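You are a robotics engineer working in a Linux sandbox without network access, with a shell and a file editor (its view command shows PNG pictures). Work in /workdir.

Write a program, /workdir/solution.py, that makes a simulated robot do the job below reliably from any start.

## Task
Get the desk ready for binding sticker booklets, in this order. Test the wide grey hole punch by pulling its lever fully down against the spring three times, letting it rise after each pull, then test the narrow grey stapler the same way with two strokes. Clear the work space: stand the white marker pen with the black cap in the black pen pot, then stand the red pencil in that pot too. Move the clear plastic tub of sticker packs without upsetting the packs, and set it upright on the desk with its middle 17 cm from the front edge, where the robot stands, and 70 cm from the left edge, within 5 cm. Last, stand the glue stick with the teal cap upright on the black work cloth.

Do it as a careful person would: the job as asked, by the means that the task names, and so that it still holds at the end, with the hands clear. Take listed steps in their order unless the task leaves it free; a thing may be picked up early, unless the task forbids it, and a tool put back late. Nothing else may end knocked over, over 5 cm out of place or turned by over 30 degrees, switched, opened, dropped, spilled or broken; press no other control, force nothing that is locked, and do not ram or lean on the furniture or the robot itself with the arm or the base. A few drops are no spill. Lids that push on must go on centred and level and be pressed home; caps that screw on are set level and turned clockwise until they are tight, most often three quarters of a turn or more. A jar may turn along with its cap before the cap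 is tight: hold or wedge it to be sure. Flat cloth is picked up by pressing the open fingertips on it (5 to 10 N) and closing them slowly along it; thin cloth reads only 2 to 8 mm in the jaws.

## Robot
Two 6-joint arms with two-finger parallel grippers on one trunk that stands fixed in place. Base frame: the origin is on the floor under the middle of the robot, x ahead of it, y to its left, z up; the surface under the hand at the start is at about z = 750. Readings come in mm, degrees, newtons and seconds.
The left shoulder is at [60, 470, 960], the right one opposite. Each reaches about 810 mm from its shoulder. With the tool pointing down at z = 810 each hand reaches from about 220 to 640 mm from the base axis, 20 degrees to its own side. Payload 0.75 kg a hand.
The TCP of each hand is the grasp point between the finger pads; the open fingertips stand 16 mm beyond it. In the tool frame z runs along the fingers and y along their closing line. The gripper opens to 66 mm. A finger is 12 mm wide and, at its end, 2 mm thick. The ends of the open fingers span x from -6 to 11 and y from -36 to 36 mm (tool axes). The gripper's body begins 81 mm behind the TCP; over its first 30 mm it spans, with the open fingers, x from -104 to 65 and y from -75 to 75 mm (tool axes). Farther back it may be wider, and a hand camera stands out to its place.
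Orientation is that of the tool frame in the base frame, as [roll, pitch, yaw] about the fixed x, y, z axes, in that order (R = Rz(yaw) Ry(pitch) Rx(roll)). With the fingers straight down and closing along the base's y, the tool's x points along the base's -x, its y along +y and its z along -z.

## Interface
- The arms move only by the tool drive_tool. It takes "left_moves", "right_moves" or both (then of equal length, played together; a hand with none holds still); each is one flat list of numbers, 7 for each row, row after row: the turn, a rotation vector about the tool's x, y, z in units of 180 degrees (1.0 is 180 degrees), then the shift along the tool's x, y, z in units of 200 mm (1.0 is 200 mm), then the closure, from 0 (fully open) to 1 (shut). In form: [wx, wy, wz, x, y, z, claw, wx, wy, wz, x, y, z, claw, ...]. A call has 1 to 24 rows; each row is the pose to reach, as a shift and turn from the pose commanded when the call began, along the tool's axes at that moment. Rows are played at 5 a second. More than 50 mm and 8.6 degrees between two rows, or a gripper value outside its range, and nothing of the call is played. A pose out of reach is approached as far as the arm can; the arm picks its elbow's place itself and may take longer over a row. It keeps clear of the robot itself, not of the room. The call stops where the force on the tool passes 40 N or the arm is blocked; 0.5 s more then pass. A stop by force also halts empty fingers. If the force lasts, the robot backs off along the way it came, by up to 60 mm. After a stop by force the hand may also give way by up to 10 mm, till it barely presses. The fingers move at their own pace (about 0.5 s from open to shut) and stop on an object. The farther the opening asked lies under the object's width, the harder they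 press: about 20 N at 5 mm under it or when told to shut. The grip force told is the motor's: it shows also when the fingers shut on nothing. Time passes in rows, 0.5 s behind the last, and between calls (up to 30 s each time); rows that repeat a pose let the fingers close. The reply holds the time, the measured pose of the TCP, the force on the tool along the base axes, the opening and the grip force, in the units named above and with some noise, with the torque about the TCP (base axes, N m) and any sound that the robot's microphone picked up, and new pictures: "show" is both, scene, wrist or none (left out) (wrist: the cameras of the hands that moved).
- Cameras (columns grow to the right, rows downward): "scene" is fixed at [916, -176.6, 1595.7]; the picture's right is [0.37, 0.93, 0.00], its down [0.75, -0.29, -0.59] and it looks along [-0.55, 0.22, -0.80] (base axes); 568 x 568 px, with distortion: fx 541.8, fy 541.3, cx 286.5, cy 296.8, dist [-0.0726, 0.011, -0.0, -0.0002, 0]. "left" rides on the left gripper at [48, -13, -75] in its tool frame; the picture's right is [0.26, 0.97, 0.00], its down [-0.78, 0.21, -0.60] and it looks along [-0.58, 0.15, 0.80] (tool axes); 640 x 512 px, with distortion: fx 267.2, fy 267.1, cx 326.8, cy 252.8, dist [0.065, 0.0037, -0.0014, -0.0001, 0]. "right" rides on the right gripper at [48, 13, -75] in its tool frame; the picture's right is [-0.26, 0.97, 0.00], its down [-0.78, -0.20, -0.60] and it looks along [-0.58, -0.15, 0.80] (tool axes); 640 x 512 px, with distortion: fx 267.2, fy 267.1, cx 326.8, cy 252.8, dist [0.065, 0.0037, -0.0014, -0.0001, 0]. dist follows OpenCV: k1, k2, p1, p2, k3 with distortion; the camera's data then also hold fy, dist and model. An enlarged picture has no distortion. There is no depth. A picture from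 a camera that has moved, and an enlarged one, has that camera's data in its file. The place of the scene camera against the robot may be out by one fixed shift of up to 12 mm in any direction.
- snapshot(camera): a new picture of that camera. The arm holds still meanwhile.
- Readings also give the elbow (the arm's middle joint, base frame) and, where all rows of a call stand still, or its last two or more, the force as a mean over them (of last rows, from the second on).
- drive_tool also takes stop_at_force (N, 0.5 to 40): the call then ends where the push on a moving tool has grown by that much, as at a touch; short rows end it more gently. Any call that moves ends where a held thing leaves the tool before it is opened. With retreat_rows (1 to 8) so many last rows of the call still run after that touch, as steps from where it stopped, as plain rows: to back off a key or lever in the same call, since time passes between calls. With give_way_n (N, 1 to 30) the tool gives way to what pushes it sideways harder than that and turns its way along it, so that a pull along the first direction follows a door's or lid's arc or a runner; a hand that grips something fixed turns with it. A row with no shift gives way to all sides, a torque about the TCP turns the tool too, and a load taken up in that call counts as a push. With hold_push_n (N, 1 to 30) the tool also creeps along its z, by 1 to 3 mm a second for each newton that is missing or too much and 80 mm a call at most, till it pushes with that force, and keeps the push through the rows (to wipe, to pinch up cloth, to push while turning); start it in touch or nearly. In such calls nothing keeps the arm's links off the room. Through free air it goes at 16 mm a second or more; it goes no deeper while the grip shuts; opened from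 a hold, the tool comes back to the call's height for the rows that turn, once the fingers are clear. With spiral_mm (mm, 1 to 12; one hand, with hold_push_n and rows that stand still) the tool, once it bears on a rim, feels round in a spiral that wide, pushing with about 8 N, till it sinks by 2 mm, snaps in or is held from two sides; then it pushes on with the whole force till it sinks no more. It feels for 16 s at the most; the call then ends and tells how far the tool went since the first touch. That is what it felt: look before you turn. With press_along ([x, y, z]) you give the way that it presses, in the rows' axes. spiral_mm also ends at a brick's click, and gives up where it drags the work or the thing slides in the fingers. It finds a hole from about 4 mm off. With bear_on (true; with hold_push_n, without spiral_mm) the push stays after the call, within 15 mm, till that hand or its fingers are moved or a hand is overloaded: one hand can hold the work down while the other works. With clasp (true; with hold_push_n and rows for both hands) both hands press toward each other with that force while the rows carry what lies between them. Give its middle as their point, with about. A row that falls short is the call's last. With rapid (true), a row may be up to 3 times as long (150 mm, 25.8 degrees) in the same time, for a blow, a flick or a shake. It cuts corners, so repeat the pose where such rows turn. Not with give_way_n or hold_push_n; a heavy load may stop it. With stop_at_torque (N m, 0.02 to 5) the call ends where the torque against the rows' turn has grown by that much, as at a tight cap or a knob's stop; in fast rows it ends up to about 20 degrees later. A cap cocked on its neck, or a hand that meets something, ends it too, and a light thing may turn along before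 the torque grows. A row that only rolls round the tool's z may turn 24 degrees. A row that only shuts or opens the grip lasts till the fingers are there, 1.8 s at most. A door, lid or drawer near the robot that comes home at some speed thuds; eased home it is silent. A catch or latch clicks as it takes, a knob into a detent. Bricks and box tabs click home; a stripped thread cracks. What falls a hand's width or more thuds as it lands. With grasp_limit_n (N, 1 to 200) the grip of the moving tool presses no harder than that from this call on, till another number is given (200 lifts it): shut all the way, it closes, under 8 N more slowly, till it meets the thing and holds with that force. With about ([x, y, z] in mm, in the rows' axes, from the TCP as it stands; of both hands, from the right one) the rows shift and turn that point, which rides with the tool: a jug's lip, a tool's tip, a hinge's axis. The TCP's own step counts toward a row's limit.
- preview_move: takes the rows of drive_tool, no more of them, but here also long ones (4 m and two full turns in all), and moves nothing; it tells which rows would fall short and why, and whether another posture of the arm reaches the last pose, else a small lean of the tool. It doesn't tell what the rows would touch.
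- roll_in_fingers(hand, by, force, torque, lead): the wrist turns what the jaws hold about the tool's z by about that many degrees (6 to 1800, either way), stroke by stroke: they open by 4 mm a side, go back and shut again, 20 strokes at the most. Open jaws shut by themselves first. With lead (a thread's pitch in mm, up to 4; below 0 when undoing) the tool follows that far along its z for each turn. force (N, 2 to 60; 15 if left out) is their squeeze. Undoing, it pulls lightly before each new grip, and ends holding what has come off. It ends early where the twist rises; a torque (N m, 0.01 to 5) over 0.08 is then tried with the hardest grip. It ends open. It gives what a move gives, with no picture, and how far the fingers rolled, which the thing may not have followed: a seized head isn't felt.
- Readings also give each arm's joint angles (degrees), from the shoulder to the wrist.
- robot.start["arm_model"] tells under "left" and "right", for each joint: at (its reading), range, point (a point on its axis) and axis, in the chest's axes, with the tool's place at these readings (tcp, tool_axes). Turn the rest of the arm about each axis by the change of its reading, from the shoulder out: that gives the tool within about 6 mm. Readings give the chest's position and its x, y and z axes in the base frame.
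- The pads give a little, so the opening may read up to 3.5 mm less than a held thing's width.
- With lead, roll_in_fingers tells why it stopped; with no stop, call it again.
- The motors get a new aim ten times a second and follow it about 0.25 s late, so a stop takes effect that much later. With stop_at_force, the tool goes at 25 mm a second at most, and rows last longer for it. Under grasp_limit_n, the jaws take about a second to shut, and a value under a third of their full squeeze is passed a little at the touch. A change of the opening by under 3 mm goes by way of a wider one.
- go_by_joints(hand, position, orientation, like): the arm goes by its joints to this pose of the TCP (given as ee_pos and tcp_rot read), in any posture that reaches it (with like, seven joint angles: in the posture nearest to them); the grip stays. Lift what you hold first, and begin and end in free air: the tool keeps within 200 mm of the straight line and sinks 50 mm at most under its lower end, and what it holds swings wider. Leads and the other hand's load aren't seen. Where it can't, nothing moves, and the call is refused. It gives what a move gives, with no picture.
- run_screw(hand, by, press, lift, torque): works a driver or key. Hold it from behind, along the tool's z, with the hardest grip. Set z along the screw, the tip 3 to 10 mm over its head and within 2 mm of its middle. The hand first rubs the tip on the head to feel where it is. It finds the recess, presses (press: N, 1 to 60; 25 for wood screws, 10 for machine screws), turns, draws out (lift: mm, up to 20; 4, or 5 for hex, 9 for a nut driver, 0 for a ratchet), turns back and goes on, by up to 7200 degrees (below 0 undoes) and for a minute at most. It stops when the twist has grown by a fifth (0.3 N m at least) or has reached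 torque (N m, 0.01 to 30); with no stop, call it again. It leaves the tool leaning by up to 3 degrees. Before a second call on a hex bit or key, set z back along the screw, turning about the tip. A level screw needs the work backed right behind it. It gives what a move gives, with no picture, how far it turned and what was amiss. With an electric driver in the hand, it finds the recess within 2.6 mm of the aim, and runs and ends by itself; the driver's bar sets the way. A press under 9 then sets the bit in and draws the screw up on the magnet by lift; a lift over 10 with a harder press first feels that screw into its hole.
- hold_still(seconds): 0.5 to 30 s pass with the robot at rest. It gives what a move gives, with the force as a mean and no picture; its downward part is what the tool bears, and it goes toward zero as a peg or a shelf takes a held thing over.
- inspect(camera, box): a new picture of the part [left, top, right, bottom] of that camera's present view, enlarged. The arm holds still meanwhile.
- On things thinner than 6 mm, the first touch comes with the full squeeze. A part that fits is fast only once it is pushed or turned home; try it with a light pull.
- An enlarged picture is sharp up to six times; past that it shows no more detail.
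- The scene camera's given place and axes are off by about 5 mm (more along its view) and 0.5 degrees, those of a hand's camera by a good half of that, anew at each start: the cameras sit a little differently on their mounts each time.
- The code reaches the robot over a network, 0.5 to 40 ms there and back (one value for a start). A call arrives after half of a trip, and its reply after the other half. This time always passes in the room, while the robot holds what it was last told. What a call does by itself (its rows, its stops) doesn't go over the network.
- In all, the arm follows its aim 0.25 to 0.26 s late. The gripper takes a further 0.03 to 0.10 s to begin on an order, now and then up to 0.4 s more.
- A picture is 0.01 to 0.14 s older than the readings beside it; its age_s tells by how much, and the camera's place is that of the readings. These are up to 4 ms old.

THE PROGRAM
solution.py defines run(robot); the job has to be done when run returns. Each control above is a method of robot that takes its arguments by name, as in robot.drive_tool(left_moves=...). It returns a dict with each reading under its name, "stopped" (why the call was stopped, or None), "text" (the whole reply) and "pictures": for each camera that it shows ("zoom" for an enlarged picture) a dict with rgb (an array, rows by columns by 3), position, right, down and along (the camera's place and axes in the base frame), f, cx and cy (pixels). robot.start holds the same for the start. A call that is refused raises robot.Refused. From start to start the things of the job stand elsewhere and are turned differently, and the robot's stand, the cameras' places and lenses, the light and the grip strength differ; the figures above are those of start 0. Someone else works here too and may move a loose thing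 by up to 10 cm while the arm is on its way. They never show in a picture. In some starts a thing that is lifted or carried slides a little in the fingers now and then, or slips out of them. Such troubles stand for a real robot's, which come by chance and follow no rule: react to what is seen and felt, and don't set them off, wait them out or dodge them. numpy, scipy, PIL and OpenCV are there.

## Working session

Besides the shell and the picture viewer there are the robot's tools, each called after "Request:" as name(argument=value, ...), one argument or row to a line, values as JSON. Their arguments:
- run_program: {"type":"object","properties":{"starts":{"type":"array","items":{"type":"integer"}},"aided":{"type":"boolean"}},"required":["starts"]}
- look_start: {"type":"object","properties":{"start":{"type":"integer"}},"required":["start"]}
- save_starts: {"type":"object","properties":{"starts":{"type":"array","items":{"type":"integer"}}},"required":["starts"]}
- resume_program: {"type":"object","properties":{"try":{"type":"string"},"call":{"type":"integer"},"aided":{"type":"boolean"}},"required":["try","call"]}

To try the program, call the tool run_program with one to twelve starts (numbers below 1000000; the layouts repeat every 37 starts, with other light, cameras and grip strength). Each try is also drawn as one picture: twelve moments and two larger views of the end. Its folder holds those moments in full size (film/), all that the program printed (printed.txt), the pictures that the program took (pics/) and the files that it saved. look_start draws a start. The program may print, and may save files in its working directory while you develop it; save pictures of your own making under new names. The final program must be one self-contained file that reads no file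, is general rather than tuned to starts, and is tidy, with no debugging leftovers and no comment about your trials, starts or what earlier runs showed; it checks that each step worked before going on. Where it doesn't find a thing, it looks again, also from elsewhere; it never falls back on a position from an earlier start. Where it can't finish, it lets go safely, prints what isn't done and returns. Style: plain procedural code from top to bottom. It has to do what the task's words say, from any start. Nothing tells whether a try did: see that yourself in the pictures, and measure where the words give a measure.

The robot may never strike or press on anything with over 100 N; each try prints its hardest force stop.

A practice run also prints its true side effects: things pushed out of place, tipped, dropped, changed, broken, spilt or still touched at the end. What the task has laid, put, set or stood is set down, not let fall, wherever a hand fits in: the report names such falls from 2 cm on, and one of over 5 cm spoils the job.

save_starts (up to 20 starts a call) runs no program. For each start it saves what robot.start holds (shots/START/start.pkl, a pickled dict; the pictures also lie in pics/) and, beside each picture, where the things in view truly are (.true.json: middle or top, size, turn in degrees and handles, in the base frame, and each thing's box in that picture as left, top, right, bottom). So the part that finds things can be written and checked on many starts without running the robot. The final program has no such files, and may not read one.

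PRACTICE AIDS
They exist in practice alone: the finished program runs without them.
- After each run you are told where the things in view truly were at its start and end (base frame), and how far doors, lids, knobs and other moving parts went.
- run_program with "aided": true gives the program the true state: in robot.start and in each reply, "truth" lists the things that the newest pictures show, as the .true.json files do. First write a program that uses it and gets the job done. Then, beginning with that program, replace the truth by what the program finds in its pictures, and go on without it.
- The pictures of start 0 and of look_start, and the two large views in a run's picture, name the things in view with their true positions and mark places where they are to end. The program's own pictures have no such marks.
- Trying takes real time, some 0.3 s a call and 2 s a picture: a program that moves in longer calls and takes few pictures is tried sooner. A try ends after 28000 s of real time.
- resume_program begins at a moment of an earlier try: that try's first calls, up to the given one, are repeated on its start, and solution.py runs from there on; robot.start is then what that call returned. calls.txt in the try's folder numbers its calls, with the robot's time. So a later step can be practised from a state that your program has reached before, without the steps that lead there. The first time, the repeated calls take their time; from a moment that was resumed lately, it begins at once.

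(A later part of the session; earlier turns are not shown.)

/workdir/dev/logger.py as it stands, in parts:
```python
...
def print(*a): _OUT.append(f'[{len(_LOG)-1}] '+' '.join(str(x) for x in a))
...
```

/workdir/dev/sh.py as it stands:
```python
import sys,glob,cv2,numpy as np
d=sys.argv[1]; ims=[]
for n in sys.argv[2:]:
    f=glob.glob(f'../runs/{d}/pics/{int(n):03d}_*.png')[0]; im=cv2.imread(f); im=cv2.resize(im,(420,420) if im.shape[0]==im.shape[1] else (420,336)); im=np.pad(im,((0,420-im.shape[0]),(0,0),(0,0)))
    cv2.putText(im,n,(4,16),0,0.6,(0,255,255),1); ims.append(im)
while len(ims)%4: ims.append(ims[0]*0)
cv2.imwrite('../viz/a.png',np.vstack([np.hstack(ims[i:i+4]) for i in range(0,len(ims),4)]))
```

Request:
run_program(
  starts=[1054,1055,1056,1057,1058,1059],
)

```text
start 1054: the program ran to its end; ended at 556 s after 292 calls; force stops 0; side effects: none; picture: runs/068_start1054/film.png
truly, at the start (base frame, mm): hole punch lever middle [330.0, -60.0, 808.0], turned to -0.0 degrees (shut 0.0, open 16.0); stapler arm middle [360.0, 119.0, 791.0], turned to -0.0 degrees (shut 0.0, open 9.0); marker pen middle [439.0, 145.0, 759.0], turned -79.0 degrees; pencil middle [355.0, 428.0, 754.0], turned -122.0 degrees; sticker tub middle [639.0, 127.0, 783.0], turned -135.0 degrees; desk front strip top [275.0, 100.0, 750.0], turned -90.0 degrees; glue stick middle [374.0, -143.0, 798.0], turned 178.0 degrees; work cloth middle [567.0, -189.0, 751.0]; hole punch middle [340.0, -60.0, 769.0], turned -90.0 degrees; stapler middle [360.0, 120.0, 766.0], turned -90.0 degrees; pencil middle [641.0, 356.0, 839.0], turned 7.0 degrees; pen middle [662.0, 332.0, 825.0], turned 65.0 degrees; pond sticker pack middle [610.0, 171.0, 769.0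], turned -135.0 degrees; lilac sticker pack middle [610.0, 168.0, 768.0], turned -135.0 degrees; marker pen middle [665.0, 374.0, 821.0], turned 52.0 degrees; night sticker pack middle [613.0, 165.0, 770.0], turned -135.0 degrees
truly, at the end (base frame, mm): hole punch lever middle [332.0, -60.0, 808.0], turned to -0.0 degrees (shut 0.0, open 16.0); stapler arm middle [360.0, 118.0, 791.0], turned to -0.0 degrees (shut 0.0, open 9.0); marker pen middle [681.0, 358.0, 821.0], turned -4.0 degrees; pencil middle [700.0, 376.0, 839.0], turned -150.0 degrees; sticker tub middle [329.0, 306.0, 783.0], turned -173.0 degrees; desk front strip top [275.0, 100.0, 750.0], turned -90.0 degrees; glue stick middle [498.0, -233.0, 800.0], turned 176.0 degrees; work cloth middle [567.0, -189.0, 751.0]; pond sticker pack middle [333.0, 358.0, 770.0], turned -173.0 degrees; lilac sticker pack middle [331.0, 357.0, 769.0], turned -173.0 degrees; night sticker pack middle [331.0, 354.0, 770.0], turned -173.0 degrees; tulip sticker pack middle [329.0, 347.0, 775.0], turned -173.0 degrees; rosebud sticker pack middle [325.0, 344.0, 776.0], turned -173.0 degrees; checked sticker pack middle [310.0, 339.0, 776.0], turned -173.0 degrees; sprig sticker pack middle [330.0, 341.0, 775.0], turned -173.0 degrees; moon sticker pack middle [358.0, 348.0, 774.0], turned -173.0 degrees
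truly, parts that move: hole punch lever turns from 0 (shut) to 16 (open) degrees: -0 at the start, -0 to 16 on the way, -0 at the end; stapler arm turns from 0 (shut) to 9 (open) degrees: -0 at the start, -0 to 9 on the way, -0 at the end; pen case lid turns from 0 (shut) to 115 (open) degrees: -0 at the start, -0 to -0 on the way, -0 at the end; resin lamp switch slides from 0 (shut) to 12 (open) mm: 0 at the start, 0 to 0 on the way, 0 at the end; resin lamp drawer slides from 0 (shut) to 105 (open) mm: 0 at the start, 0 to 0 on the way, 0 at the end
All done.

start 1055: the program ran to its end; ended at 609 s after 308 calls; force stops 0; side effects: none; picture: runs/068_start1055/film.png
truly, at the start (base frame, mm): hole punch lever middle [330.0, -110.0, 808.0], turned to -0.0 degrees (shut 0.0, open 16.0); stapler arm middle [360.0, 69.0, 791.0], turned to -0.0 degrees (shut 0.0, open 9.0); marker pen middle [474.0, 205.0, 759.0], turned 82.0 degrees; pen pot top [626.0, 352.0, 754.0], turned 86.0 degrees; pencil middle [282.0, 364.0, 754.0], turned -77.0 degrees; sticker tub middle [639.0, 77.0, 783.0], turned -135.0 degrees; desk front strip top [275.0, 50.0, 750.0], turned -90.0 degrees; glue stick middle [331.0, -231.0, 798.0], turned 33.0 degrees; work cloth middle [567.0, -239.0, 751.0]; hole punch middle [340.0, -110.0, 769.0], turned -90.0 degrees; stapler middle [360.0, 70.0, 766.0], turned -90.0 degrees; checked sticker pack middle [606.0, 90.0, 776.0], turned -135.0 degrees; pen middle [600.0, 340.0, 825.0], turned 22.0 degrees; pencil middle [599.0, 369.0, 839.0], turned -33.0 degrees; pebble sticker pack middle [628.0, 52.0, 781.0], turned -135.0 degrees; star sticker book middle [614.0, 89.0, 774.0], turned -135.0 degrees
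truly, at the end (base frame, mm): hole punch lever middle [332.0, -110.0, 808.0], turned to -0.0 degrees (shut 0.0, open 16.0); stapler arm middle [360.0, 68.0, 791.0], turned to -0.0 degrees (shut 0.0, open 9.0); marker pen middle [619.0, 357.0, 821.0], turned -25.0 degrees; pen pot top [626.0, 352.0, 754.0], turned 86.0 degrees; pencil middle [594.0, 354.0, 840.0], turned -16.0 degrees; sticker tub middle [325.0, 247.0, 783.0], turned -164.0 degrees; desk front strip top [275.0, 50.0, 750.0], turned -90.0 degrees; glue stick middle [517.0, -273.0, 800.0], turned 31.0 degrees; work cloth middle [567.0, -239.0, 751.0]; letter sheet middle [530.0, -815.0, 750.0]; pond sticker pack middle [321.0, 299.0, 770.0], turned -164.0 degrees; lilac sticker pack middle [319.0, 298.0, 769.0], turned -164.0 degrees; night sticker pack middle [320.0, 294.0, 770.0], turned -164.0 degrees; moon sticker pack middle [347.0, 293.0, 774.0], turned -164.0 degrees; tulip sticker pack middle [319.0, 287.0, 775.0], turned -164.0 degrees; rosebud sticker pack middle [315.0, 283.0, 776.0], turned -164.0 degrees
truly, parts that move: hole punch lever turns from 0 (shut) to 16 (open) degrees: -0 at the start, -0 to 16 on the way, -0 at the end; stapler arm turns from 0 (shut) to 9 (open) degrees: -0 at the start, -0 to 9 on the way, -0 at the end; pen case lid turns from 0 (shut) to 115 (open) degrees: -0 at the start, -0 to -0 on the way, -0 at the end
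The marker does not show in the pot, but it went in there and is nowhere on the desk.
All done.

start 1056: the program ran to its end; ended at 572 s after 287 calls; force stops 0; side effects: none; picture: runs/068_start1056/film.png
truly, at the start (base frame, mm): hole punch lever middle [330.0, -110.0, 808.0], turned to -0.0 degrees (shut 0.0, open 16.0); stapler arm middle [360.0, 69.0, 791.0], turned to -0.0 degrees (shut 0.0, open 9.0); marker pen middle [449.0, 141.0, 759.0], turned -80.0 degrees; pen pot top [608.0, 286.0, 754.0], turned -113.0 degrees; pencil middle [392.0, 364.0, 754.0], turned 59.0 degrees; sticker tub middle [639.0, 77.0, 783.0], turned -135.0 degrees; desk front strip top [275.0, 50.0, 750.0], turned -90.0 degrees; glue stick middle [333.0, -222.0, 798.0], turned -20.0 degrees; work cloth middle [567.0, -239.0, 751.0]; hole punch middle [340.0, -110.0, 769.0], turned -90.0 degrees; stapler middle [360.0, 70.0, 766.0], turned -90.0 degrees; pencil middle [588.0, 311.0, 839.0], turned -51.0 degrees; pen middle [580.0, 281.0, 825.0], turned 7.0 degrees; pen middle [596.0, 260.0, 825.0], turned 69.0 degrees; pencil middle [628.0, 260.0, 839.0], turned 128.0 degrees; marker pen middle [617.0, 300.0, 821.0], turned -6.0 degrees
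truly, at the end (base frame, mm): hole punch lever middle [332.0, -110.0, 808.0], turned to -0.0 degrees (shut 0.0, open 16.0); stapler arm middle [360.0, 68.0, 791.0], turned to -0.0 degrees (shut 0.0, open 9.0); marker pen middle [600.0, 280.0, 821.0], turned 7.0 degrees; pen pot top [608.0, 286.0, 754.0], turned -113.0 degrees; pencil middle [614.0, 255.0, 840.0], turned 106.0 degrees; sticker tub middle [326.0, 260.0, 783.0], turned -152.0 degrees; desk front strip top [275.0, 50.0, 750.0], turned -90.0 degrees; glue stick middle [504.0, -244.0, 800.0], turned -22.0 degrees; work cloth middle [567.0, -239.0, 751.0]; pond sticker pack middle [312.0, 310.0, 770.0], turned -152.0 degrees; moon sticker pack middle [339.0, 309.0, 774.0], turned -153.0 degrees; lilac sticker pack middle [310.0, 309.0, 768.0], turned -152.0 degrees; index card middle [490.0, 840.0, 751.0], turned -87.0 degrees; night sticker pack middle [311.0, 306.0, 770.0], turned -152.0 degrees; tulip sticker pack middle [312.0, 298.0, 775.0], turned -152.0 degrees; letter sheet middle [530.0, -815.0, 750.0]
truly, parts that move: hole punch lever turns from 0 (shut) to 16 (open) degrees: -0 at the start, -0 to 16 on the way, -0 at the end; stapler arm turns from 0 (shut) to 9 (open) degrees: -0 at the start, -0 to 9 on the way, -0 at the end; pen case lid turns from 0 (shut) to 115 (open) degrees: -0 at the start, -0 to -0 on the way, -0 at the end
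All done.

start 1057: the program ran to its end; ended at 594 s after 308 calls; force stops 0; side effects: none; picture: runs/068_start1057/film.png
truly, at the start (base frame, mm): hole punch lever middle [330.0, -110.0, 808.0], turned to -0.0 degrees (shut 0.0, open 16.0); stapler arm middle [360.0, 69.0, 791.0], turned to -0.0 degrees (shut 0.0, open 9.0); marker pen middle [444.0, 73.0, 759.0], turned -125.0 degrees; pen pot top [639.0, 322.0, 754.0], turned 49.0 degrees; pencil middle [332.0, 320.0, 754.0], turned 49.0 degrees; sticker tub middle [639.0, 77.0, 783.0], turned -135.0 degrees; desk front strip top [275.0, 50.0, 750.0], turned -90.0 degrees; glue stick middle [375.0, -226.0, 798.0], turned 5.0 degrees; work cloth middle [567.0, -239.0, 751.0]; hole punch middle [340.0, -110.0, 769.0], turned -90.0 degrees; stapler middle [360.0, 70.0, 766.0], turned -90.0 degrees; pebble sticker pack middle [628.0, 52.0, 781.0], turned -135.0 degrees; rosy sticker pack middle [640.0, 37.0, 787.0], turned -135.0 degrees; checked sticker pack middle [606.0, 90.0, 776.0], turned -135.0 degrees; landscape sticker pack middle [643.0, 44.0, 786.0], turned -135.0 degrees; pen case lid middle [661.0, -146.0, 772.0], turned to -0.0 degrees (shut 0.0, open 115.0)
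truly, at the end (base frame, mm): hole punch lever middle [332.0, -110.0, 808.0], turned to -0.0 degrees (shut 0.0, open 16.0); stapler arm middle [360.0, 68.0, 791.0], turned to -0.0 degrees (shut 0.0, open 9.0); marker pen middle [647.0, 316.0, 821.0], turned -7.0 degrees; pen pot top [639.0, 322.0, 754.0], turned 49.0 degrees; pencil middle [615.0, 344.0, 839.0], turned -41.0 degrees; sticker tub middle [323.0, 255.0, 783.0], turned -167.0 degrees; desk front strip top [275.0, 50.0, 750.0], turned -90.0 degrees; glue stick middle [519.0, -275.0, 800.0], turned -1.0 degrees; work cloth middle [567.0, -239.0, 751.0]; pond sticker pack middle [322.0, 307.0, 769.0], turned -167.0 degrees; lilac sticker pack middle [321.0, 306.0, 768.0], turned -167.0 degrees; night sticker pack middle [321.0, 302.0, 770.0], turned -167.0 degrees; letter sheet middle [530.0, -815.0, 750.0]; tulip sticker pack middle [319.0, 294.0, 775.0], turned -167.0 degrees; moon sticker pack middle [348.0, 299.0, 774.0], turned -167.0 degrees; rosebud sticker pack middle [316.0, 291.0, 776.0], turned -167.0 degrees
truly, parts that move: hole punch lever turns from 0 (shut) to 16 (open) degrees: -0 at the start, -0 to 16 on the way, -0 at the end; stapler arm turns from 0 (shut) to 9 (open) degrees: -0 at the start, -0 to 9 on the way, -0 at the end; pen case lid turns from 0 (shut) to 115 (open) degrees: -0 at the start, -0 to -0 on the way, -0 at the end
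All done.

start 1058: the program ran to its end; ended at 580 s after 290 calls; force stops 0; side effects: none; picture: runs/068_start1058/film.png
truly, at the start (base frame, mm): hole punch lever middle [330.0, -110.0, 808.0], turned to -0.0 degrees (shut 0.0, open 16.0); stapler arm middle [360.0, 69.0, 791.0], turned to -0.0 degrees (shut 0.0, open 9.0); marker pen middle [422.0, 169.0, 759.0], turned 87.0 degrees; pen pot top [585.0, 340.0, 754.0], turned -30.0 degrees; pencil middle [287.0, 230.0, 754.0], turned 17.0 degrees; sticker tub middle [639.0, 77.0, 783.0], turned -135.0 degrees; desk front strip top [275.0, 50.0, 750.0], turned -90.0 degrees; glue stick middle [388.0, -242.0, 798.0], turned 133.0 degrees; work cloth middle [567.0, -239.0, 751.0]; hole punch middle [340.0, -110.0, 769.0], turned -90.0 degrees; stapler middle [360.0, 70.0, 766.0], turned -90.0 degrees; pencil middle [558.0, 323.0, 839.0], turned 32.0 degrees; pen middle [586.0, 311.0, 825.0], turned 90.0 degrees; marker pen middle [572.0, 350.0, 821.0], turned 77.0 degrees; pen middle [586.0, 368.0, 825.0], turned -94.0 degrees; pen middle [609.0, 325.0, 825.0], turned 152.0 degrees
truly, at the end (base frame, mm): hole punch lever middle [334.0, -109.0, 808.0], turned to -0.0 degrees (shut 0.0, open 16.0); stapler arm middle [360.0, 68.0, 791.0], turned to -0.0 degrees (shut 0.0, open 9.0); marker pen middle [584.0, 336.0, 821.0], turned -52.0 degrees; pen pot top [585.0, 340.0, 754.0], turned -30.0 degrees; pencil middle [601.0, 368.0, 840.0], turned 67.0 degrees; sticker tub middle [317.0, 259.0, 783.0], turned -155.0 degrees; desk front strip top [275.0, 50.0, 750.0], turned -90.0 degrees; glue stick middle [498.0, -242.0, 800.0], turned 129.0 degrees; work cloth middle [567.0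, -239.0, 751.0]; pond sticker pack middle [305.0, 310.0, 770.0], turned -155.0 degrees; lilac sticker pack middle [304.0, 309.0, 769.0], turned -155.0 degrees; moon sticker pack middle [332.0, 308.0, 774.0], turned -155.0 degrees; night sticker pack middle [304.0, 306.0, 770.0], turned -155.0 degrees; tulip sticker pack middle [305.0, 298.0, 775.0], turned -155.0 degrees; rosebud sticker pack middle [302.0, 294.0, 776.0], turned -155.0 degrees; sprig sticker pack middle [307.0, 292.0, 775.0], turned -155.0 degrees
truly, parts that move: hole punch lever turns from 0 (shut) to 16 (open) degrees: -0 at the start, -0 to 16 on the way, -0 at the end; stapler arm turns from 0 (shut) to 9 (open) degrees: -0 at the start, -0 to 9 on the way, -0 at the end; pen case lid turns from 0 (shut) to 115 (open) degrees: -0 at the start, -0 to -0 on the way, -0 at the end
All done.

start 1059: the program ran to its end; ended at 534 s after 275 calls; force stops 0; side effects: none; picture: runs/068_start1059/film.png
truly, at the start (base frame, mm): hole punch lever middle [330.0, -310.0, 808.0], turned to -0.0 degrees (shut 0.0, open 16.0); stapler arm middle [360.0, -131.0, 791.0], turned to -0.0 degrees (shut 0.0, open 9.0); marker pen middle [433.0, -14.0, 759.0], turned -103.0 degrees; pencil middle [270.0, 40.0, 754.0], turned -139.0 degrees; sticker tub middle [639.0, -123.0, 783.0], turned -135.0 degrees; desk front strip top [275.0, -150.0, 750.0], turned -90.0 degrees; glue stick middle [379.0, -403.0, 798.0], turned -74.0 degrees; work cloth middle [567.0, -439.0, 751.0]; stapler middle [360.0, -130.0, 766.0], turned -90.0 degrees; pencil middle [562.0, 235.0, 839.0], turned 21.0 degrees; pen middle [588.0, 217.0, 825.0], turned 79.0 degrees; hole punch middle [340.0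, -310.0, 769.0], turned -90.0 degrees; pond sticker pack middle [610.0, -79.0, 769.0], turned -135.0 degrees; lilac sticker pack middle [610.0, -82.0, 768.0], turned -135.0 degrees; night sticker pack middle [613.0, -85.0, 770.0], turned -135.0 degrees; checked sticker pack middle [606.0, -110.0, 776.0], turned -135.0 degrees
truly, at the end (base frame, mm): hole punch lever middle [334.0, -310.0, 808.0], turned to -0.0 degrees (shut 0.0, open 16.0); stapler arm middle [360.0, -133.0, 791.0], turned to -0.0 degrees (shut 0.0, open 9.0); marker pen middle [601.0, 247.0, 821.0], turned -53.0 degrees; pencil middle [614.0, 268.0, 839.0], turned -137.0 degrees; sticker tub middle [339.0, 49.0, 783.0], turned -25.0 degrees; desk front strip top [275.0, -150.0, 750.0], turned -90.0 degrees; glue stick middle [520.0, -435.0, 800.0], turned -74.0 degrees; work cloth middle [567.0, -439.0, 751.0]; index card middle [490.0, 640.0, 751.0], turned -87.0 degrees; hole punch middle [344.0, -310.0, 769.0], turned -90.0 degrees; index card middle [610.0, 640.0, 751.0], turned -90.0 degrees
truly, parts that move: hole punch lever turns from 0 (shut) to 16 (open) degrees: -0 at the start, -0 to 16 on the way, -0 at the end; stapler arm turns from 0 (shut) to 9 (open) degrees: -0 at the start, -0 to 9 on the way, -0 at the end; pen case lid turns from 0 (shut) to 115 (open) degrees: -0 at the start, -0 to -0 on the way, -0 at the end
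All done.
```

Request:
run_program(
  starts=[1060,1061,1062,1063,1064,1065],
)

```text
start 1060: the program ran to its end; ended at 549 s after 283 calls; force stops 0; side effects: none; picture: runs/069_start1060/film.png
truly, at the start (base frame, mm): hole punch lever middle [330.0, -110.0, 808.0], turned to -0.0 degrees (shut 0.0, open 16.0); stapler arm middle [360.0, 69.0, 791.0], turned to -0.0 degrees (shut 0.0, open 9.0); marker pen middle [482.0, 249.0, 759.0], turned 174.0 degrees; pen pot top [536.0, 398.0, 754.0], turned 57.0 degrees; pencil middle [337.0, 261.0, 754.0], turned -106.0 degrees; sticker tub middle [639.0, 77.0, 783.0], turned -135.0 degrees; desk front strip top [275.0, 50.0, 750.0], turned -90.0 degrees; glue stick middle [366.0, -241.0, 798.0], turned 73.0 degrees; work cloth middle [567.0, -239.0, 751.0]; hole punch middle [340.0, -110.0, 769.0], turned -90.0 degrees; stapler middle [360.0, 70.0, 766.0], turned -90.0 degrees; pencil middle [551.0, 370.0, 839.0], turned 119.0 degrees; pen middle [508.0, 400.0, 825.0], turned -7.0 degrees; marker pen middle [525.0, 385.0, 821.0], turned 164.0 degrees; pencil middle [521.0, 426.0, 839.0], turned -62.0 degrees; rosy sticker pack middle [640.0, 37.0, 787.0], turned -135.0 degrees
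truly, at the end (base frame, mm): hole punch lever middle [332.0, -110.0, 808.0], turned to -0.0 degrees (shut 0.0, open 16.0); stapler arm middle [360.0, 68.0, 791.0], turned to -0.0 degrees (shut 0.0, open 9.0); marker pen middle [540.0, 397.0, 821.0], turned 27.0 degrees; pen pot top [536.0, 398.0, 754.0], turned 57.0 degrees; pencil middle [509.0, 415.0, 839.0], turned -33.0 degrees; sticker tub middle [313.0, 259.0, 783.0], turned -145.0 degrees; desk front strip top [275.0, 50.0, 750.0], turned -90.0 degrees; glue stick middle [498.0, -240.0, 800.0], turned 74.0 degrees; work cloth middle [567.0, -239.0, 751.0]; pencil middle [521.0, 426.0, 839.0], turned -62.0 degrees; pen middle [508.0, 400.0, 825.0], turned -7.0 degrees; pen middle [552.0, 421.0, 825.0], turned -121.0 degrees; marker pen middle [525.0, 385.0, 821.0], turned 164.0 degrees; moon sticker pack middle [319.0, 309.0, 774.0], turned -145.0 degrees; pond sticker pack middle [292.0, 307.0, 770.0], turned -145.0 degrees; index card middle [490.0, 840.0, 751.0], turned -87.0 degrees
truly, parts that move: hole punch lever turns from 0 (shut) to 16 (open) degrees: -0 at the start, -0 to 16 on the way, -0 at the end; stapler arm turns from 0 (shut) to 9 (open) degrees: -0 at the start, -0 to 9 on the way, -0 at the end; pen case lid turns from 0 (shut) to 115 (open) degrees: -0 at the start, -0 to -0 on the way, -0 at the end
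All done.

start 1061: the program ran to its end; ended at 587 s after 305 calls; force stops 0; side effects: none; picture: runs/069_start1061/film.png
truly, at the start (base frame, mm): hole punch lever middle [330.0, -110.0, 808.0], turned to -0.0 degrees (shut 0.0, open 16.0); stapler arm middle [360.0, 69.0, 791.0], turned to -0.0 degrees (shut 0.0, open 9.0); marker pen middle [421.0, 106.0, 759.0], turned 84.0 degrees; pen pot top [543.0, 359.0, 754.0], turned -161.0 degrees; pencil middle [309.0, 231.0, 754.0], turned -50.0 degrees; sticker tub middle [639.0, 77.0, 783.0], turned -135.0 degrees; desk front strip top [275.0, 50.0, 750.0], turned -90.0 degrees; glue stick middle [379.0, -241.0, 798.0], turned -37.0 degrees; work cloth middle [567.0, -239.0, 751.0]; hole punch middle [340.0, -110.0, 769.0], turned -90.0 degrees; stapler middle [360.0, 70.0, 766.0], turned -90.0 degrees; pencil middle [537.0, 328.0, 839.0], turned 80.0 degrees; pen middle [516.0, 351.0, 825.0], turned 21.0 degrees; pen middle [520.0, 377.0, 825.0], turned -41.0 degrees; pen middle [564.0, 340.0, 825.0], turned 135.0 degrees; pencil middle [548.0, 390.0, 839.0], turned -99.0 degrees
truly, at the end (base frame, mm): hole punch lever middle [332.0, -110.0, 808.0], turned to -0.0 degrees (shut 0.0, open 16.0); stapler arm middle [360.0, 68.0, 791.0], turned to -0.0 degrees (shut 0.0, open 9.0); marker pen middle [534.0, 360.0, 821.0], turned 22.0 degrees; pen pot top [543.0, 359.0, 754.0], turned -161.0 degrees; pencil middle [534.0, 389.0, 840.0], turned 101.0 degrees; sticker tub middle [319.0, 252.0, 783.0], turned -144.0 degrees; desk front strip top [275.0, 50.0, 750.0], turned -90.0 degrees; glue stick middle [517.0, -278.0, 800.0], turned -35.0 degrees; work cloth middle [567.0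, -239.0, 751.0]; pen middle [520.0, 377.0, 824.0], turned -41.0 degrees; pencil middle [548.0, 390.0, 839.0], turned -99.0 degrees; pen middle [516.0, 351.0, 825.0], turned 21.0 degrees; moon sticker pack middle [325.0, 302.0, 774.0], turned -144.0 degrees; pond sticker pack middle [298.0, 299.0, 770.0], turned -144.0 degrees; lilac sticker pack middle [296.0, 298.0, 768.0], turned -144.0 degrees; night sticker pack middle [298.0, 294.0, 770.0], turned -144.0 degrees
truly, parts that move: hole punch lever turns from 0 (shut) to 16 (open) degrees: -0 at the start, -0 to 16 on the way, -0 at the end; stapler arm turns from 0 (shut) to 9 (open) degrees: -0 at the start, -0 to 9 on the way, -0 at the end; pen case lid turns from 0 (shut) to 115 (open) degrees: -0 at the start, -0 to -0 on the way, -0 at the end
All done.

start 1062: the program ran to its end; ended at 671 s after 356 calls; force stops 0; side effects: none; picture: runs/069_start1062/film.png
truly, at the start (base frame, mm): hole punch lever middle [330.0, -310.0, 808.0], turned to -0.0 degrees (shut 0.0, open 16.0); stapler arm middle [360.0, -131.0, 791.0], turned to -0.0 degrees (shut 0.0, open 9.0); marker pen middle [469.0, -41.0, 759.0], turned 90.0 degrees; pen pot top [552.0, 153.0, 754.0], turned 140.0 degrees; pencil middle [339.0, 5.0, 754.0], turned -14.0 degrees; sticker tub middle [639.0, -123.0, 783.0], turned -135.0 degrees; desk front strip top [275.0, -150.0, 750.0], turned -90.0 degrees; glue stick middle [383.0, -419.0, 798.0], turned -64.0 degrees; work cloth middle [567.0, -439.0, 751.0]; pencil middle [522.0, 141.0, 839.0], turned 21.0 degrees; stapler middle [360.0, -130.0, 766.0], turned -90.0 degrees; pen middle [547.0, 125.0, 825.0], turned 76.0 degrees; pen middle [531.0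, 171.0, 825.0], turned -38.0 degrees; marker pen middle [563.0, 141.0, 821.0], turned -113.0 degrees; pen middle [556.0, 181.0, 825.0], turned -100.0 degrees; hole punch middle [340.0, -310.0, 769.0], turned -90.0 degrees
truly, at the end (base frame, mm): hole punch lever middle [333.0, -310.0, 808.0], turned to -0.0 degrees (shut 0.0, open 16.0); stapler arm middle [360.0, -132.0, 791.0], turned to -0.0 degrees (shut 0.0, open 9.0); marker pen middle [546.0, 156.0, 821.0], turned -46.0 degrees; pen pot top [552.0, 153.0, 754.0], turned 141.0 degrees; pencil middle [521.0, 155.0, 840.0], turned 173.0 degrees; sticker tub middle [325.0, 58.0, 783.0], turned -26.0 degrees; desk front strip top [275.0, -150.0, 750.0], turned -90.0 degrees; glue stick middle [547.0, -459.0, 800.0], turned -57.0 degrees; work cloth middle [567.0, -439.0, 751.0]; hole punch middle [343.0, -310.0, 769.0], turned -90.0 degrees
truly, parts that move: hole punch lever turns from 0 (shut) to 16 (open) degrees: -0 at the start, -0 to 16 on the way, -0 at the end; stapler arm turns from 0 (shut) to 9 (open) degrees: -0 at the start, -0 to 9 on the way, -0 at the end; pen case lid turns from 0 (shut) to 115 (open) degrees: -0 at the start, -0 to -0 on the way, -0 at the end
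Trouble: the pencil has been moved.
All done.

start 1063: the program ran to its end; ended at 533 s after 272 calls; force stops 0; side effects: none; picture: runs/069_start1063/film.png
truly, at the start (base frame, mm): hole punch lever middle [330.0, -110.0, 808.0], turned to -0.0 degrees (shut 0.0, open 16.0); stapler arm middle [360.0, 69.0, 791.0], turned to -0.0 degrees (shut 0.0, open 9.0); marker pen middle [426.0, 58.0, 759.0], turned -93.0 degrees; pen pot top [600.0, 375.0, 754.0], turned -65.0 degrees; pencil middle [334.0, 225.0, 754.0], turned 153.0 degrees; sticker tub middle [639.0, 77.0, 783.0], turned -135.0 degrees; desk front strip top [275.0, 50.0, 750.0], turned -90.0 degrees; glue stick middle [343.0, -203.0, 798.0], turned -85.0 degrees; work cloth middle [567.0, -239.0, 751.0]; hole punch middle [340.0, -110.0, 769.0], turned -90.0 degrees; stapler middle [360.0, 70.0, 766.0], turned -90.0 degrees; pencil middle [568.0, 377.0, 839.0], turned -3.0 degrees; pen middle [585.0, 351.0, 825.0], turned 55.0 degrees; checked sticker pack middle [606.0, 90.0, 776.0], turned -135.0 degrees; pen middle [611.0, 349.0, 825.0], turned 117.0 degrees; rosebud sticker pack middle [614.0, 103.0, 776.0], turned -135.0 degrees
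truly, at the end (base frame, mm): hole punch lever middle [333.0, -110.0, 808.0], turned to -0.0 degrees (shut 0.0, open 16.0); stapler arm middle [360.0, 68.0, 791.0], turned to -0.0 degrees (shut 0.0, open 9.0); marker pen middle [608.0, 370.0, 821.0], turned -4.0 degrees; pen pot top [600.0, 375.0, 754.0], turned -65.0 degrees; pencil middle [597.0, 343.0, 840.0], turned 92.0 degrees; sticker tub middle [325.0, 256.0, 783.0], turned -151.0 degrees; desk front strip top [275.0, 50.0, 750.0], turned -90.0 degrees; glue stick middle [510.0, -254.0, 800.0], turned -90.0 degrees; work cloth middle [567.0, -239.0, 751.0]; index card middle [490.0, 840.0, 751.0], turned -87.0 degrees; pond sticker pack middle [309.0, 305.0, 770.0], turned -151.0 degrees; moon sticker pack middle [336.0, 305.0, 774.0], turned -151.0 degrees; lilac sticker pack middle [307.0, 304.0, 769.0], turned -151.0 degrees; night sticker pack middle [308.0, 301.0, 770.0], turned -151.0 degrees; letter sheet middle [530.0, -815.0, 750.0]; tulip sticker pack middle [309.0, 293.0, 775.0], turned -151.0 degrees
truly, parts that move: hole punch lever turns from 0 (shut) to 16 (open) degrees: -0 at the start, -0 to 16 on the way, -0 at the end; stapler arm turns from 0 (shut) to 9 (open) degrees: -0 at the start, -0 to 9 on the way, -0 at the end; pen case lid turns from 0 (shut) to 115 (open) degrees: -0 at the start, -0 to -0 on the way, -0 at the end
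All done.

start 1064: the program ran to its end; ended at 529 s after 278 calls; force stops 0; side effects: none; picture: runs/069_start1064/film.png
truly, at the start (base frame, mm): hole punch lever middle [330.0, -310.0, 808.0], turned to -0.0 degrees (shut 0.0, open 16.0); stapler arm middle [360.0, -131.0, 791.0], turned to -0.0 degrees (shut 0.0, open 9.0); marker pen middle [474.0, -33.0, 759.0], turned 86.0 degrees; pencil middle [285.0, 37.0, 754.0], turned 92.0 degrees; sticker tub middle [639.0, -123.0, 783.0], turned -135.0 degrees; desk front strip top [275.0, -150.0, 750.0], turned -90.0 degrees; glue stick middle [342.0, -427.0, 798.0], turned 80.0 degrees; work cloth middle [567.0, -439.0, 751.0]; stapler middle [360.0, -130.0, 766.0], turned -90.0 degrees; pencil middle [543.0, 227.0, 839.0], turned 73.0 degrees; hole punch middle [340.0, -310.0, 769.0], turned -90.0 degrees; marker pen middle [536.0, 257.0, 821.0], turned 118.0 degrees; pen middle [573.0, 237.0, 825.0], turned 131.0 degrees; pen middle [535.0, 280.0, 825.0], turned -53.0 degrees; pen pot middle [553.0, 258.0, 799.0], turned 11.0 degrees; pencil middle [563.0, 288.0, 839.0], turned -108.0 degrees
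truly, at the end (base frame, mm): hole punch lever middle [333.0, -310.0, 808.0], turned to -0.0 degrees (shut 0.0, open 16.0); stapler arm middle [360.0, -132.0, 791.0], turned to -0.0 degrees (shut 0.0, open 9.0); marker pen middle [555.0, 263.0, 821.0], turned 3.0 degrees; pencil middle [545.0, 288.0, 839.0], turned 106.0 degrees; sticker tub middle [338.0, 64.0, 783.0], turned -27.0 degrees; desk front strip top [275.0, -150.0, 750.0], turned -90.0 degrees; glue stick middle [542.0, -456.0, 800.0], turned 80.0 degrees; work cloth middle [567.0, -439.0, 751.0]; hole punch middle [344.0, -310.0, 769.0], turned -90.0 degrees
truly, parts that move: hole punch lever turns from 0 (shut) to 16 (open) degrees: -0 at the start, -0 to 16 on the way, -0 at the end; stapler arm turns from 0 (shut) to 9 (open) degrees: -0 at the start, -0 to 9 on the way, -0 at the end; pen case lid turns from 0 (shut) to 115 (open) degrees: -0 at the start, -0 to -0 on the way, -0 at the end
All done.

start 1065: the program ran to its end; ended at 535 s after 274 calls; force stops 0; side effects: none; picture: runs/069_start1065/film.png
truly, at the start (base frame, mm): hole punch lever middle [280.0, -110.0, 808.0], turned to -0.0 degrees (shut 0.0, open 16.0); stapler arm middle [310.0, 69.0, 791.0], turned to -0.0 degrees (shut 0.0, open 9.0); marker pen middle [394.0, 83.0, 759.0], turned 96.0 degrees; pen pot top [629.0, 321.0, 754.0], turned -114.0 degrees; pencil middle [307.0, 313.0, 754.0], turned 41.0 degrees; sticker tub middle [589.0, 77.0, 783.0], turned -135.0 degrees; desk front strip top [225.0, 50.0, 750.0], turned -90.0 degrees; glue stick middle [306.0, -204.0, 798.0], turned -81.0 degrees; work cloth middle [517.0, -239.0, 751.0]; hole punch middle [290.0, -110.0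, 769.0], turned -90.0 degrees; stapler middle [310.0, 70.0, 766.0], turned -90.0 degrees; pen middle [601.0, 316.0, 825.0], turned 6.0 degrees; pencil middle [610.0, 346.0, 839.0], turned -52.0 degrees; pen middle [617.0, 296.0, 825.0], turned 68.0 degrees; pen case lid middle [611.0, -146.0, 772.0], turned to -0.0 degrees (shut 0.0, open 115.0); rosy sticker pack middle [590.0, 37.0, 787.0], turned -135.0 degrees
truly, at the end (base frame, mm): hole punch lever middle [283.0, -110.0, 808.0], turned to -0.0 degrees (shut 0.0, open 16.0); stapler arm middle [310.0, 68.0, 791.0], turned to -0.0 degrees (shut 0.0, open 9.0); marker pen middle [631.0, 308.0, 821.0], turned 9.0 degrees; pen pot top [629.0, 321.0, 754.0], turned -114.0 degrees; pencil middle [603.0, 302.0, 840.0], turned -126.0 degrees; sticker tub middle [277.0, 265.0, 783.0], turned 103.0 degrees; desk front strip top [225.0, 50.0, 750.0], turned -90.0 degrees; glue stick middle [482.0, -243.0, 800.0], turned -87.0 degrees; work cloth middle [517.0, -239.0, 751.0]; index card middle [440.0, 840.0, 751.0], turned -87.0 degrees; letter sheet middle [480.0, -815.0, 750.0]; rosy sticker pack middle [243.0, 286.0, 787.0], turned 103.0 degrees; pebble sticker pack middle [262.0, 289.0, 781.0], turned 103.0 degrees; checked sticker pack middle [306.0, 287.0, 776.0], turned 103.0 degrees; landscape sticker pack middle [247.0, 280.0, 786.0], turned 103.0 degrees; posy sticker pack middle [305.0, 274.0, 777.0], turned 103.0 degrees
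truly, parts that move: hole punch lever turns from 0 (shut) to 16 (open) degrees: -0 at the start, -0 to 16 on the way, -0 at the end; stapler arm turns from 0 (shut) to 9 (open) degrees: -0 at the start, -0 to 9 on the way, -0 at the end; pen case lid turns from 0 (shut) to 115 (open) degrees: -0 at the start, -0 to -0 on the way, -0 at the end; resin lamp switch slides from 0 (shut) to 12 (open) mm: 0 at the start, 0 to 0 on the way, 0 at the end
All done.
```

View /workdir/runs/069_start1062/film.png

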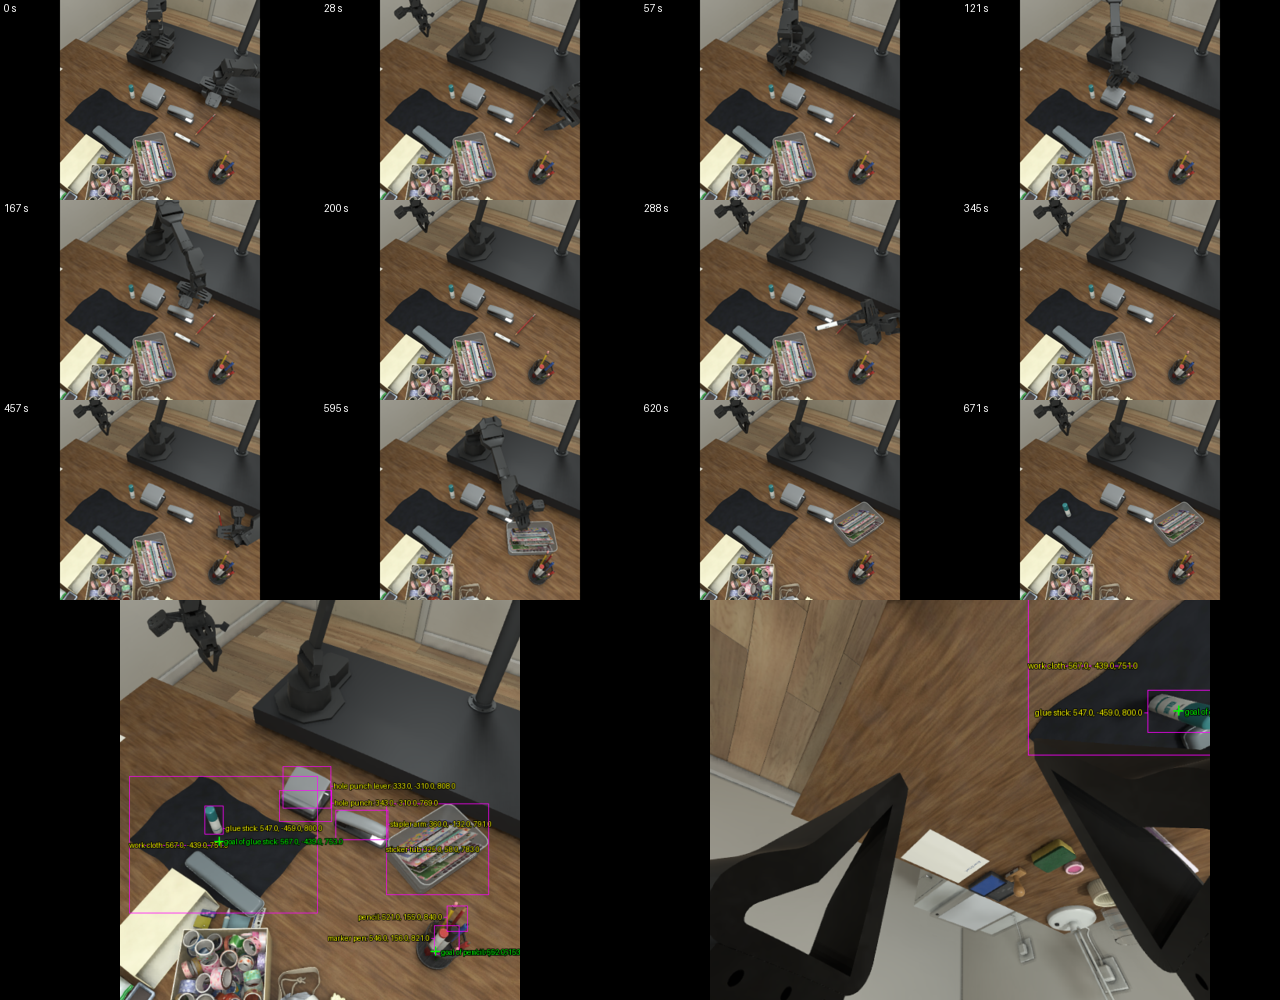

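```bash
cd /workdir; cmp solution.py dev/final_v7.py && cmp solution.py runs/069_start1065/solution.py && echo "final file = tested file"; grep -nE "open\(|pickle|TRACE|truth|imwrite" solution.py; ls runs/069_start1062/pics | grep png | tr '\n' ' '; echo; python3 -c "
import numpy as np
for s,strip,t in [(1054,(275,100),(329,306)),(1055,(275,50),(325,247)),(1056,(275,50),(326,260)),(1057,(275,50),(323,255)),(1058,(275,50),(317,259)),(1059,(275,-150),(339,49)),(1060,(275,50),(313,259)),(1061,(275,50),(319,252)),(1062,(275,-150),(325,58)),(1063,(275,50),(325,256)),(1064,(275,-150),(338,64)),(1065,(225,50),(277,265))]: print(s,round(float(np.hypot(t[0]-strip[0]-45,t[1]-strip[1]-200))),end='; ')"
```

```text
final file = tested file
000_left.png 000_right.png 000_scene.png 007_scene.png 008_scene.png 012_left.png 014_left.png 017_left.png 019_left.png 022_left.png 024_left.png 027_left.png 033_right.png 035_right.png 038_right.png 040_right.png 043_right.png 045_right.png 049_scene.png 053_right.png 054_zoom.png 056_right.png 057_zoom.png 088_scene.png 093_right.png 094_zoom.png 096_right.png 097_zoom.png 118_scene.png 122_right.png 123_zoom.png 124_zoom.png 127_right.png 128_zoom.png 135_right.png 136_zoom.png 161_left.png 162_zoom.png 167_left.png 168_zoom.png 180_right.png 181_zoom.png 182_zoom.png 184_zoom.png 185_zoom.png 187_zoom.png 188_zoom.png 191_zoom.png 192_zoom.png 202_right.png 203_zoom.png 204_zoom.png 208_scene.png 211_right.png 212_zoom.png 213_zoom.png 220_left.png 221_zoom.png 225_left.png 226_zoom.png 230_scene.png 233_right.png 234_zoom.png 235_zoom.png 242_left.png 243_zoom.png 247_left.png 248_zoom.png 269_left.png 270_zoom.png 273_left.png 274_zoom.png 284_right.png 285_zoom.png 286_zoom.png 289_zoom.png 290_zoom.png 294_zoom.png 295_zoom.png 299_zoom.png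 300_zoom.png 310_right.png 311_zoom.png 312_zoom.png 315_scene.png 316_scene.png 317_zoom.png 320_right.png 321_zoom.png 327_right.png 328_zoom.png 336_right.png 337_zoom.png 339_right.png 340_zoom.png 344_right.png 345_zoom.png 363_scene.png 364_zoom.png 365_scene.png 366_scene.png 369_right.png 370_zoom.png 373_right.png 374_zoom.png 394_right.png 395_zoom.png 
1054 11; 1055 6; 1056 12; 1057 6; 1058 9; 1059 19; 1060 11; 1061 2; 1062 9; 1063 8; 1064 23; 1065 17; 
```

```bash
cd /workdir/dev; python3 sh.py 069_start1062 220 221 225 226 242 243 247 248
```

```text
(no output)
```

View /workdir/viz/a.png

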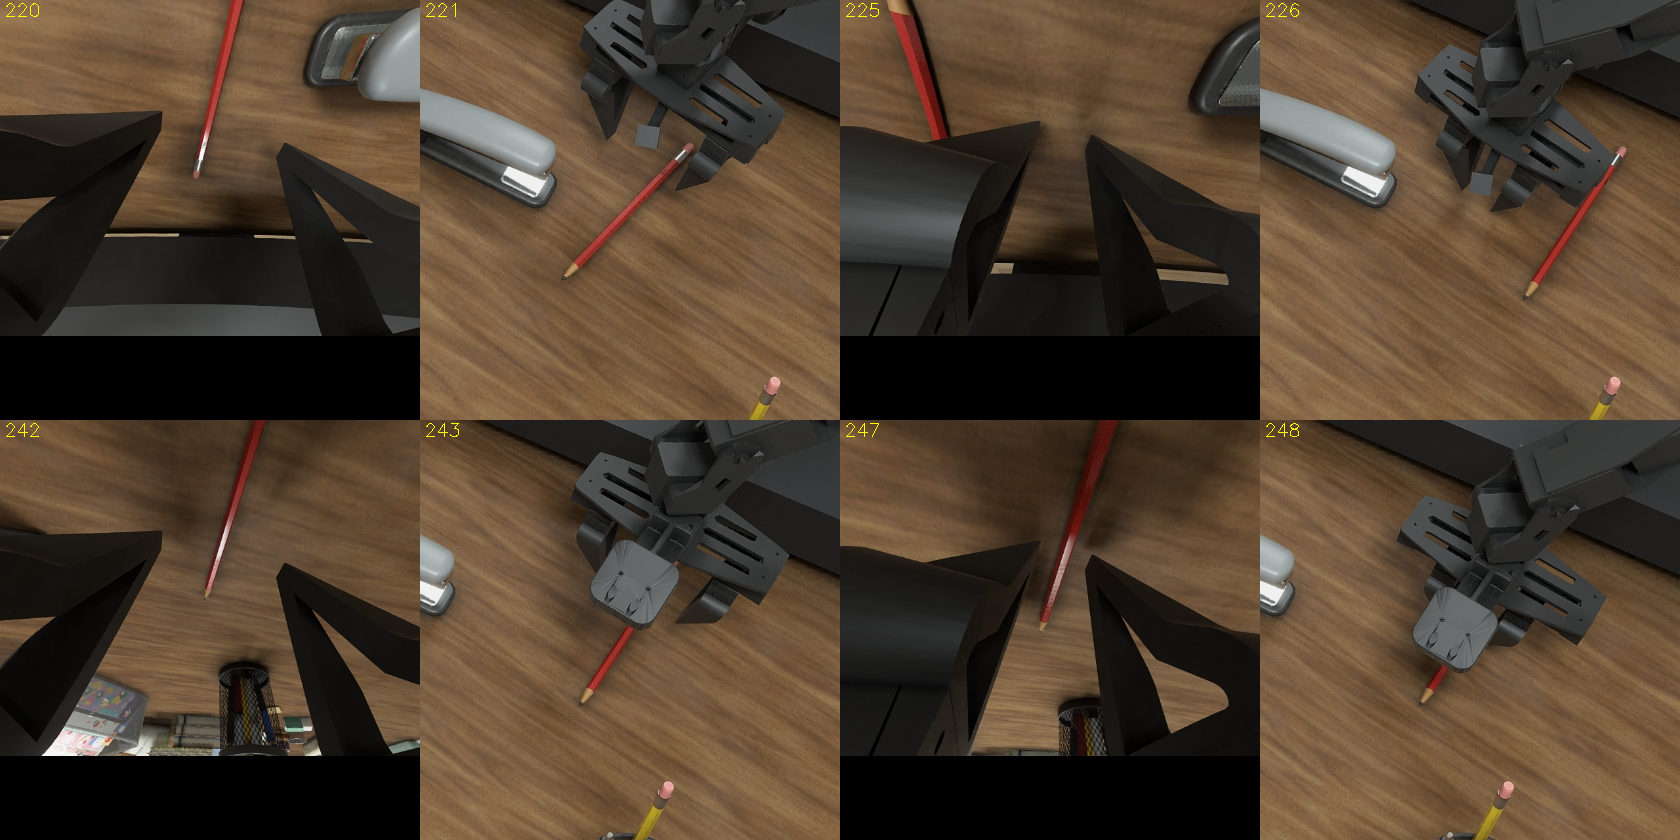

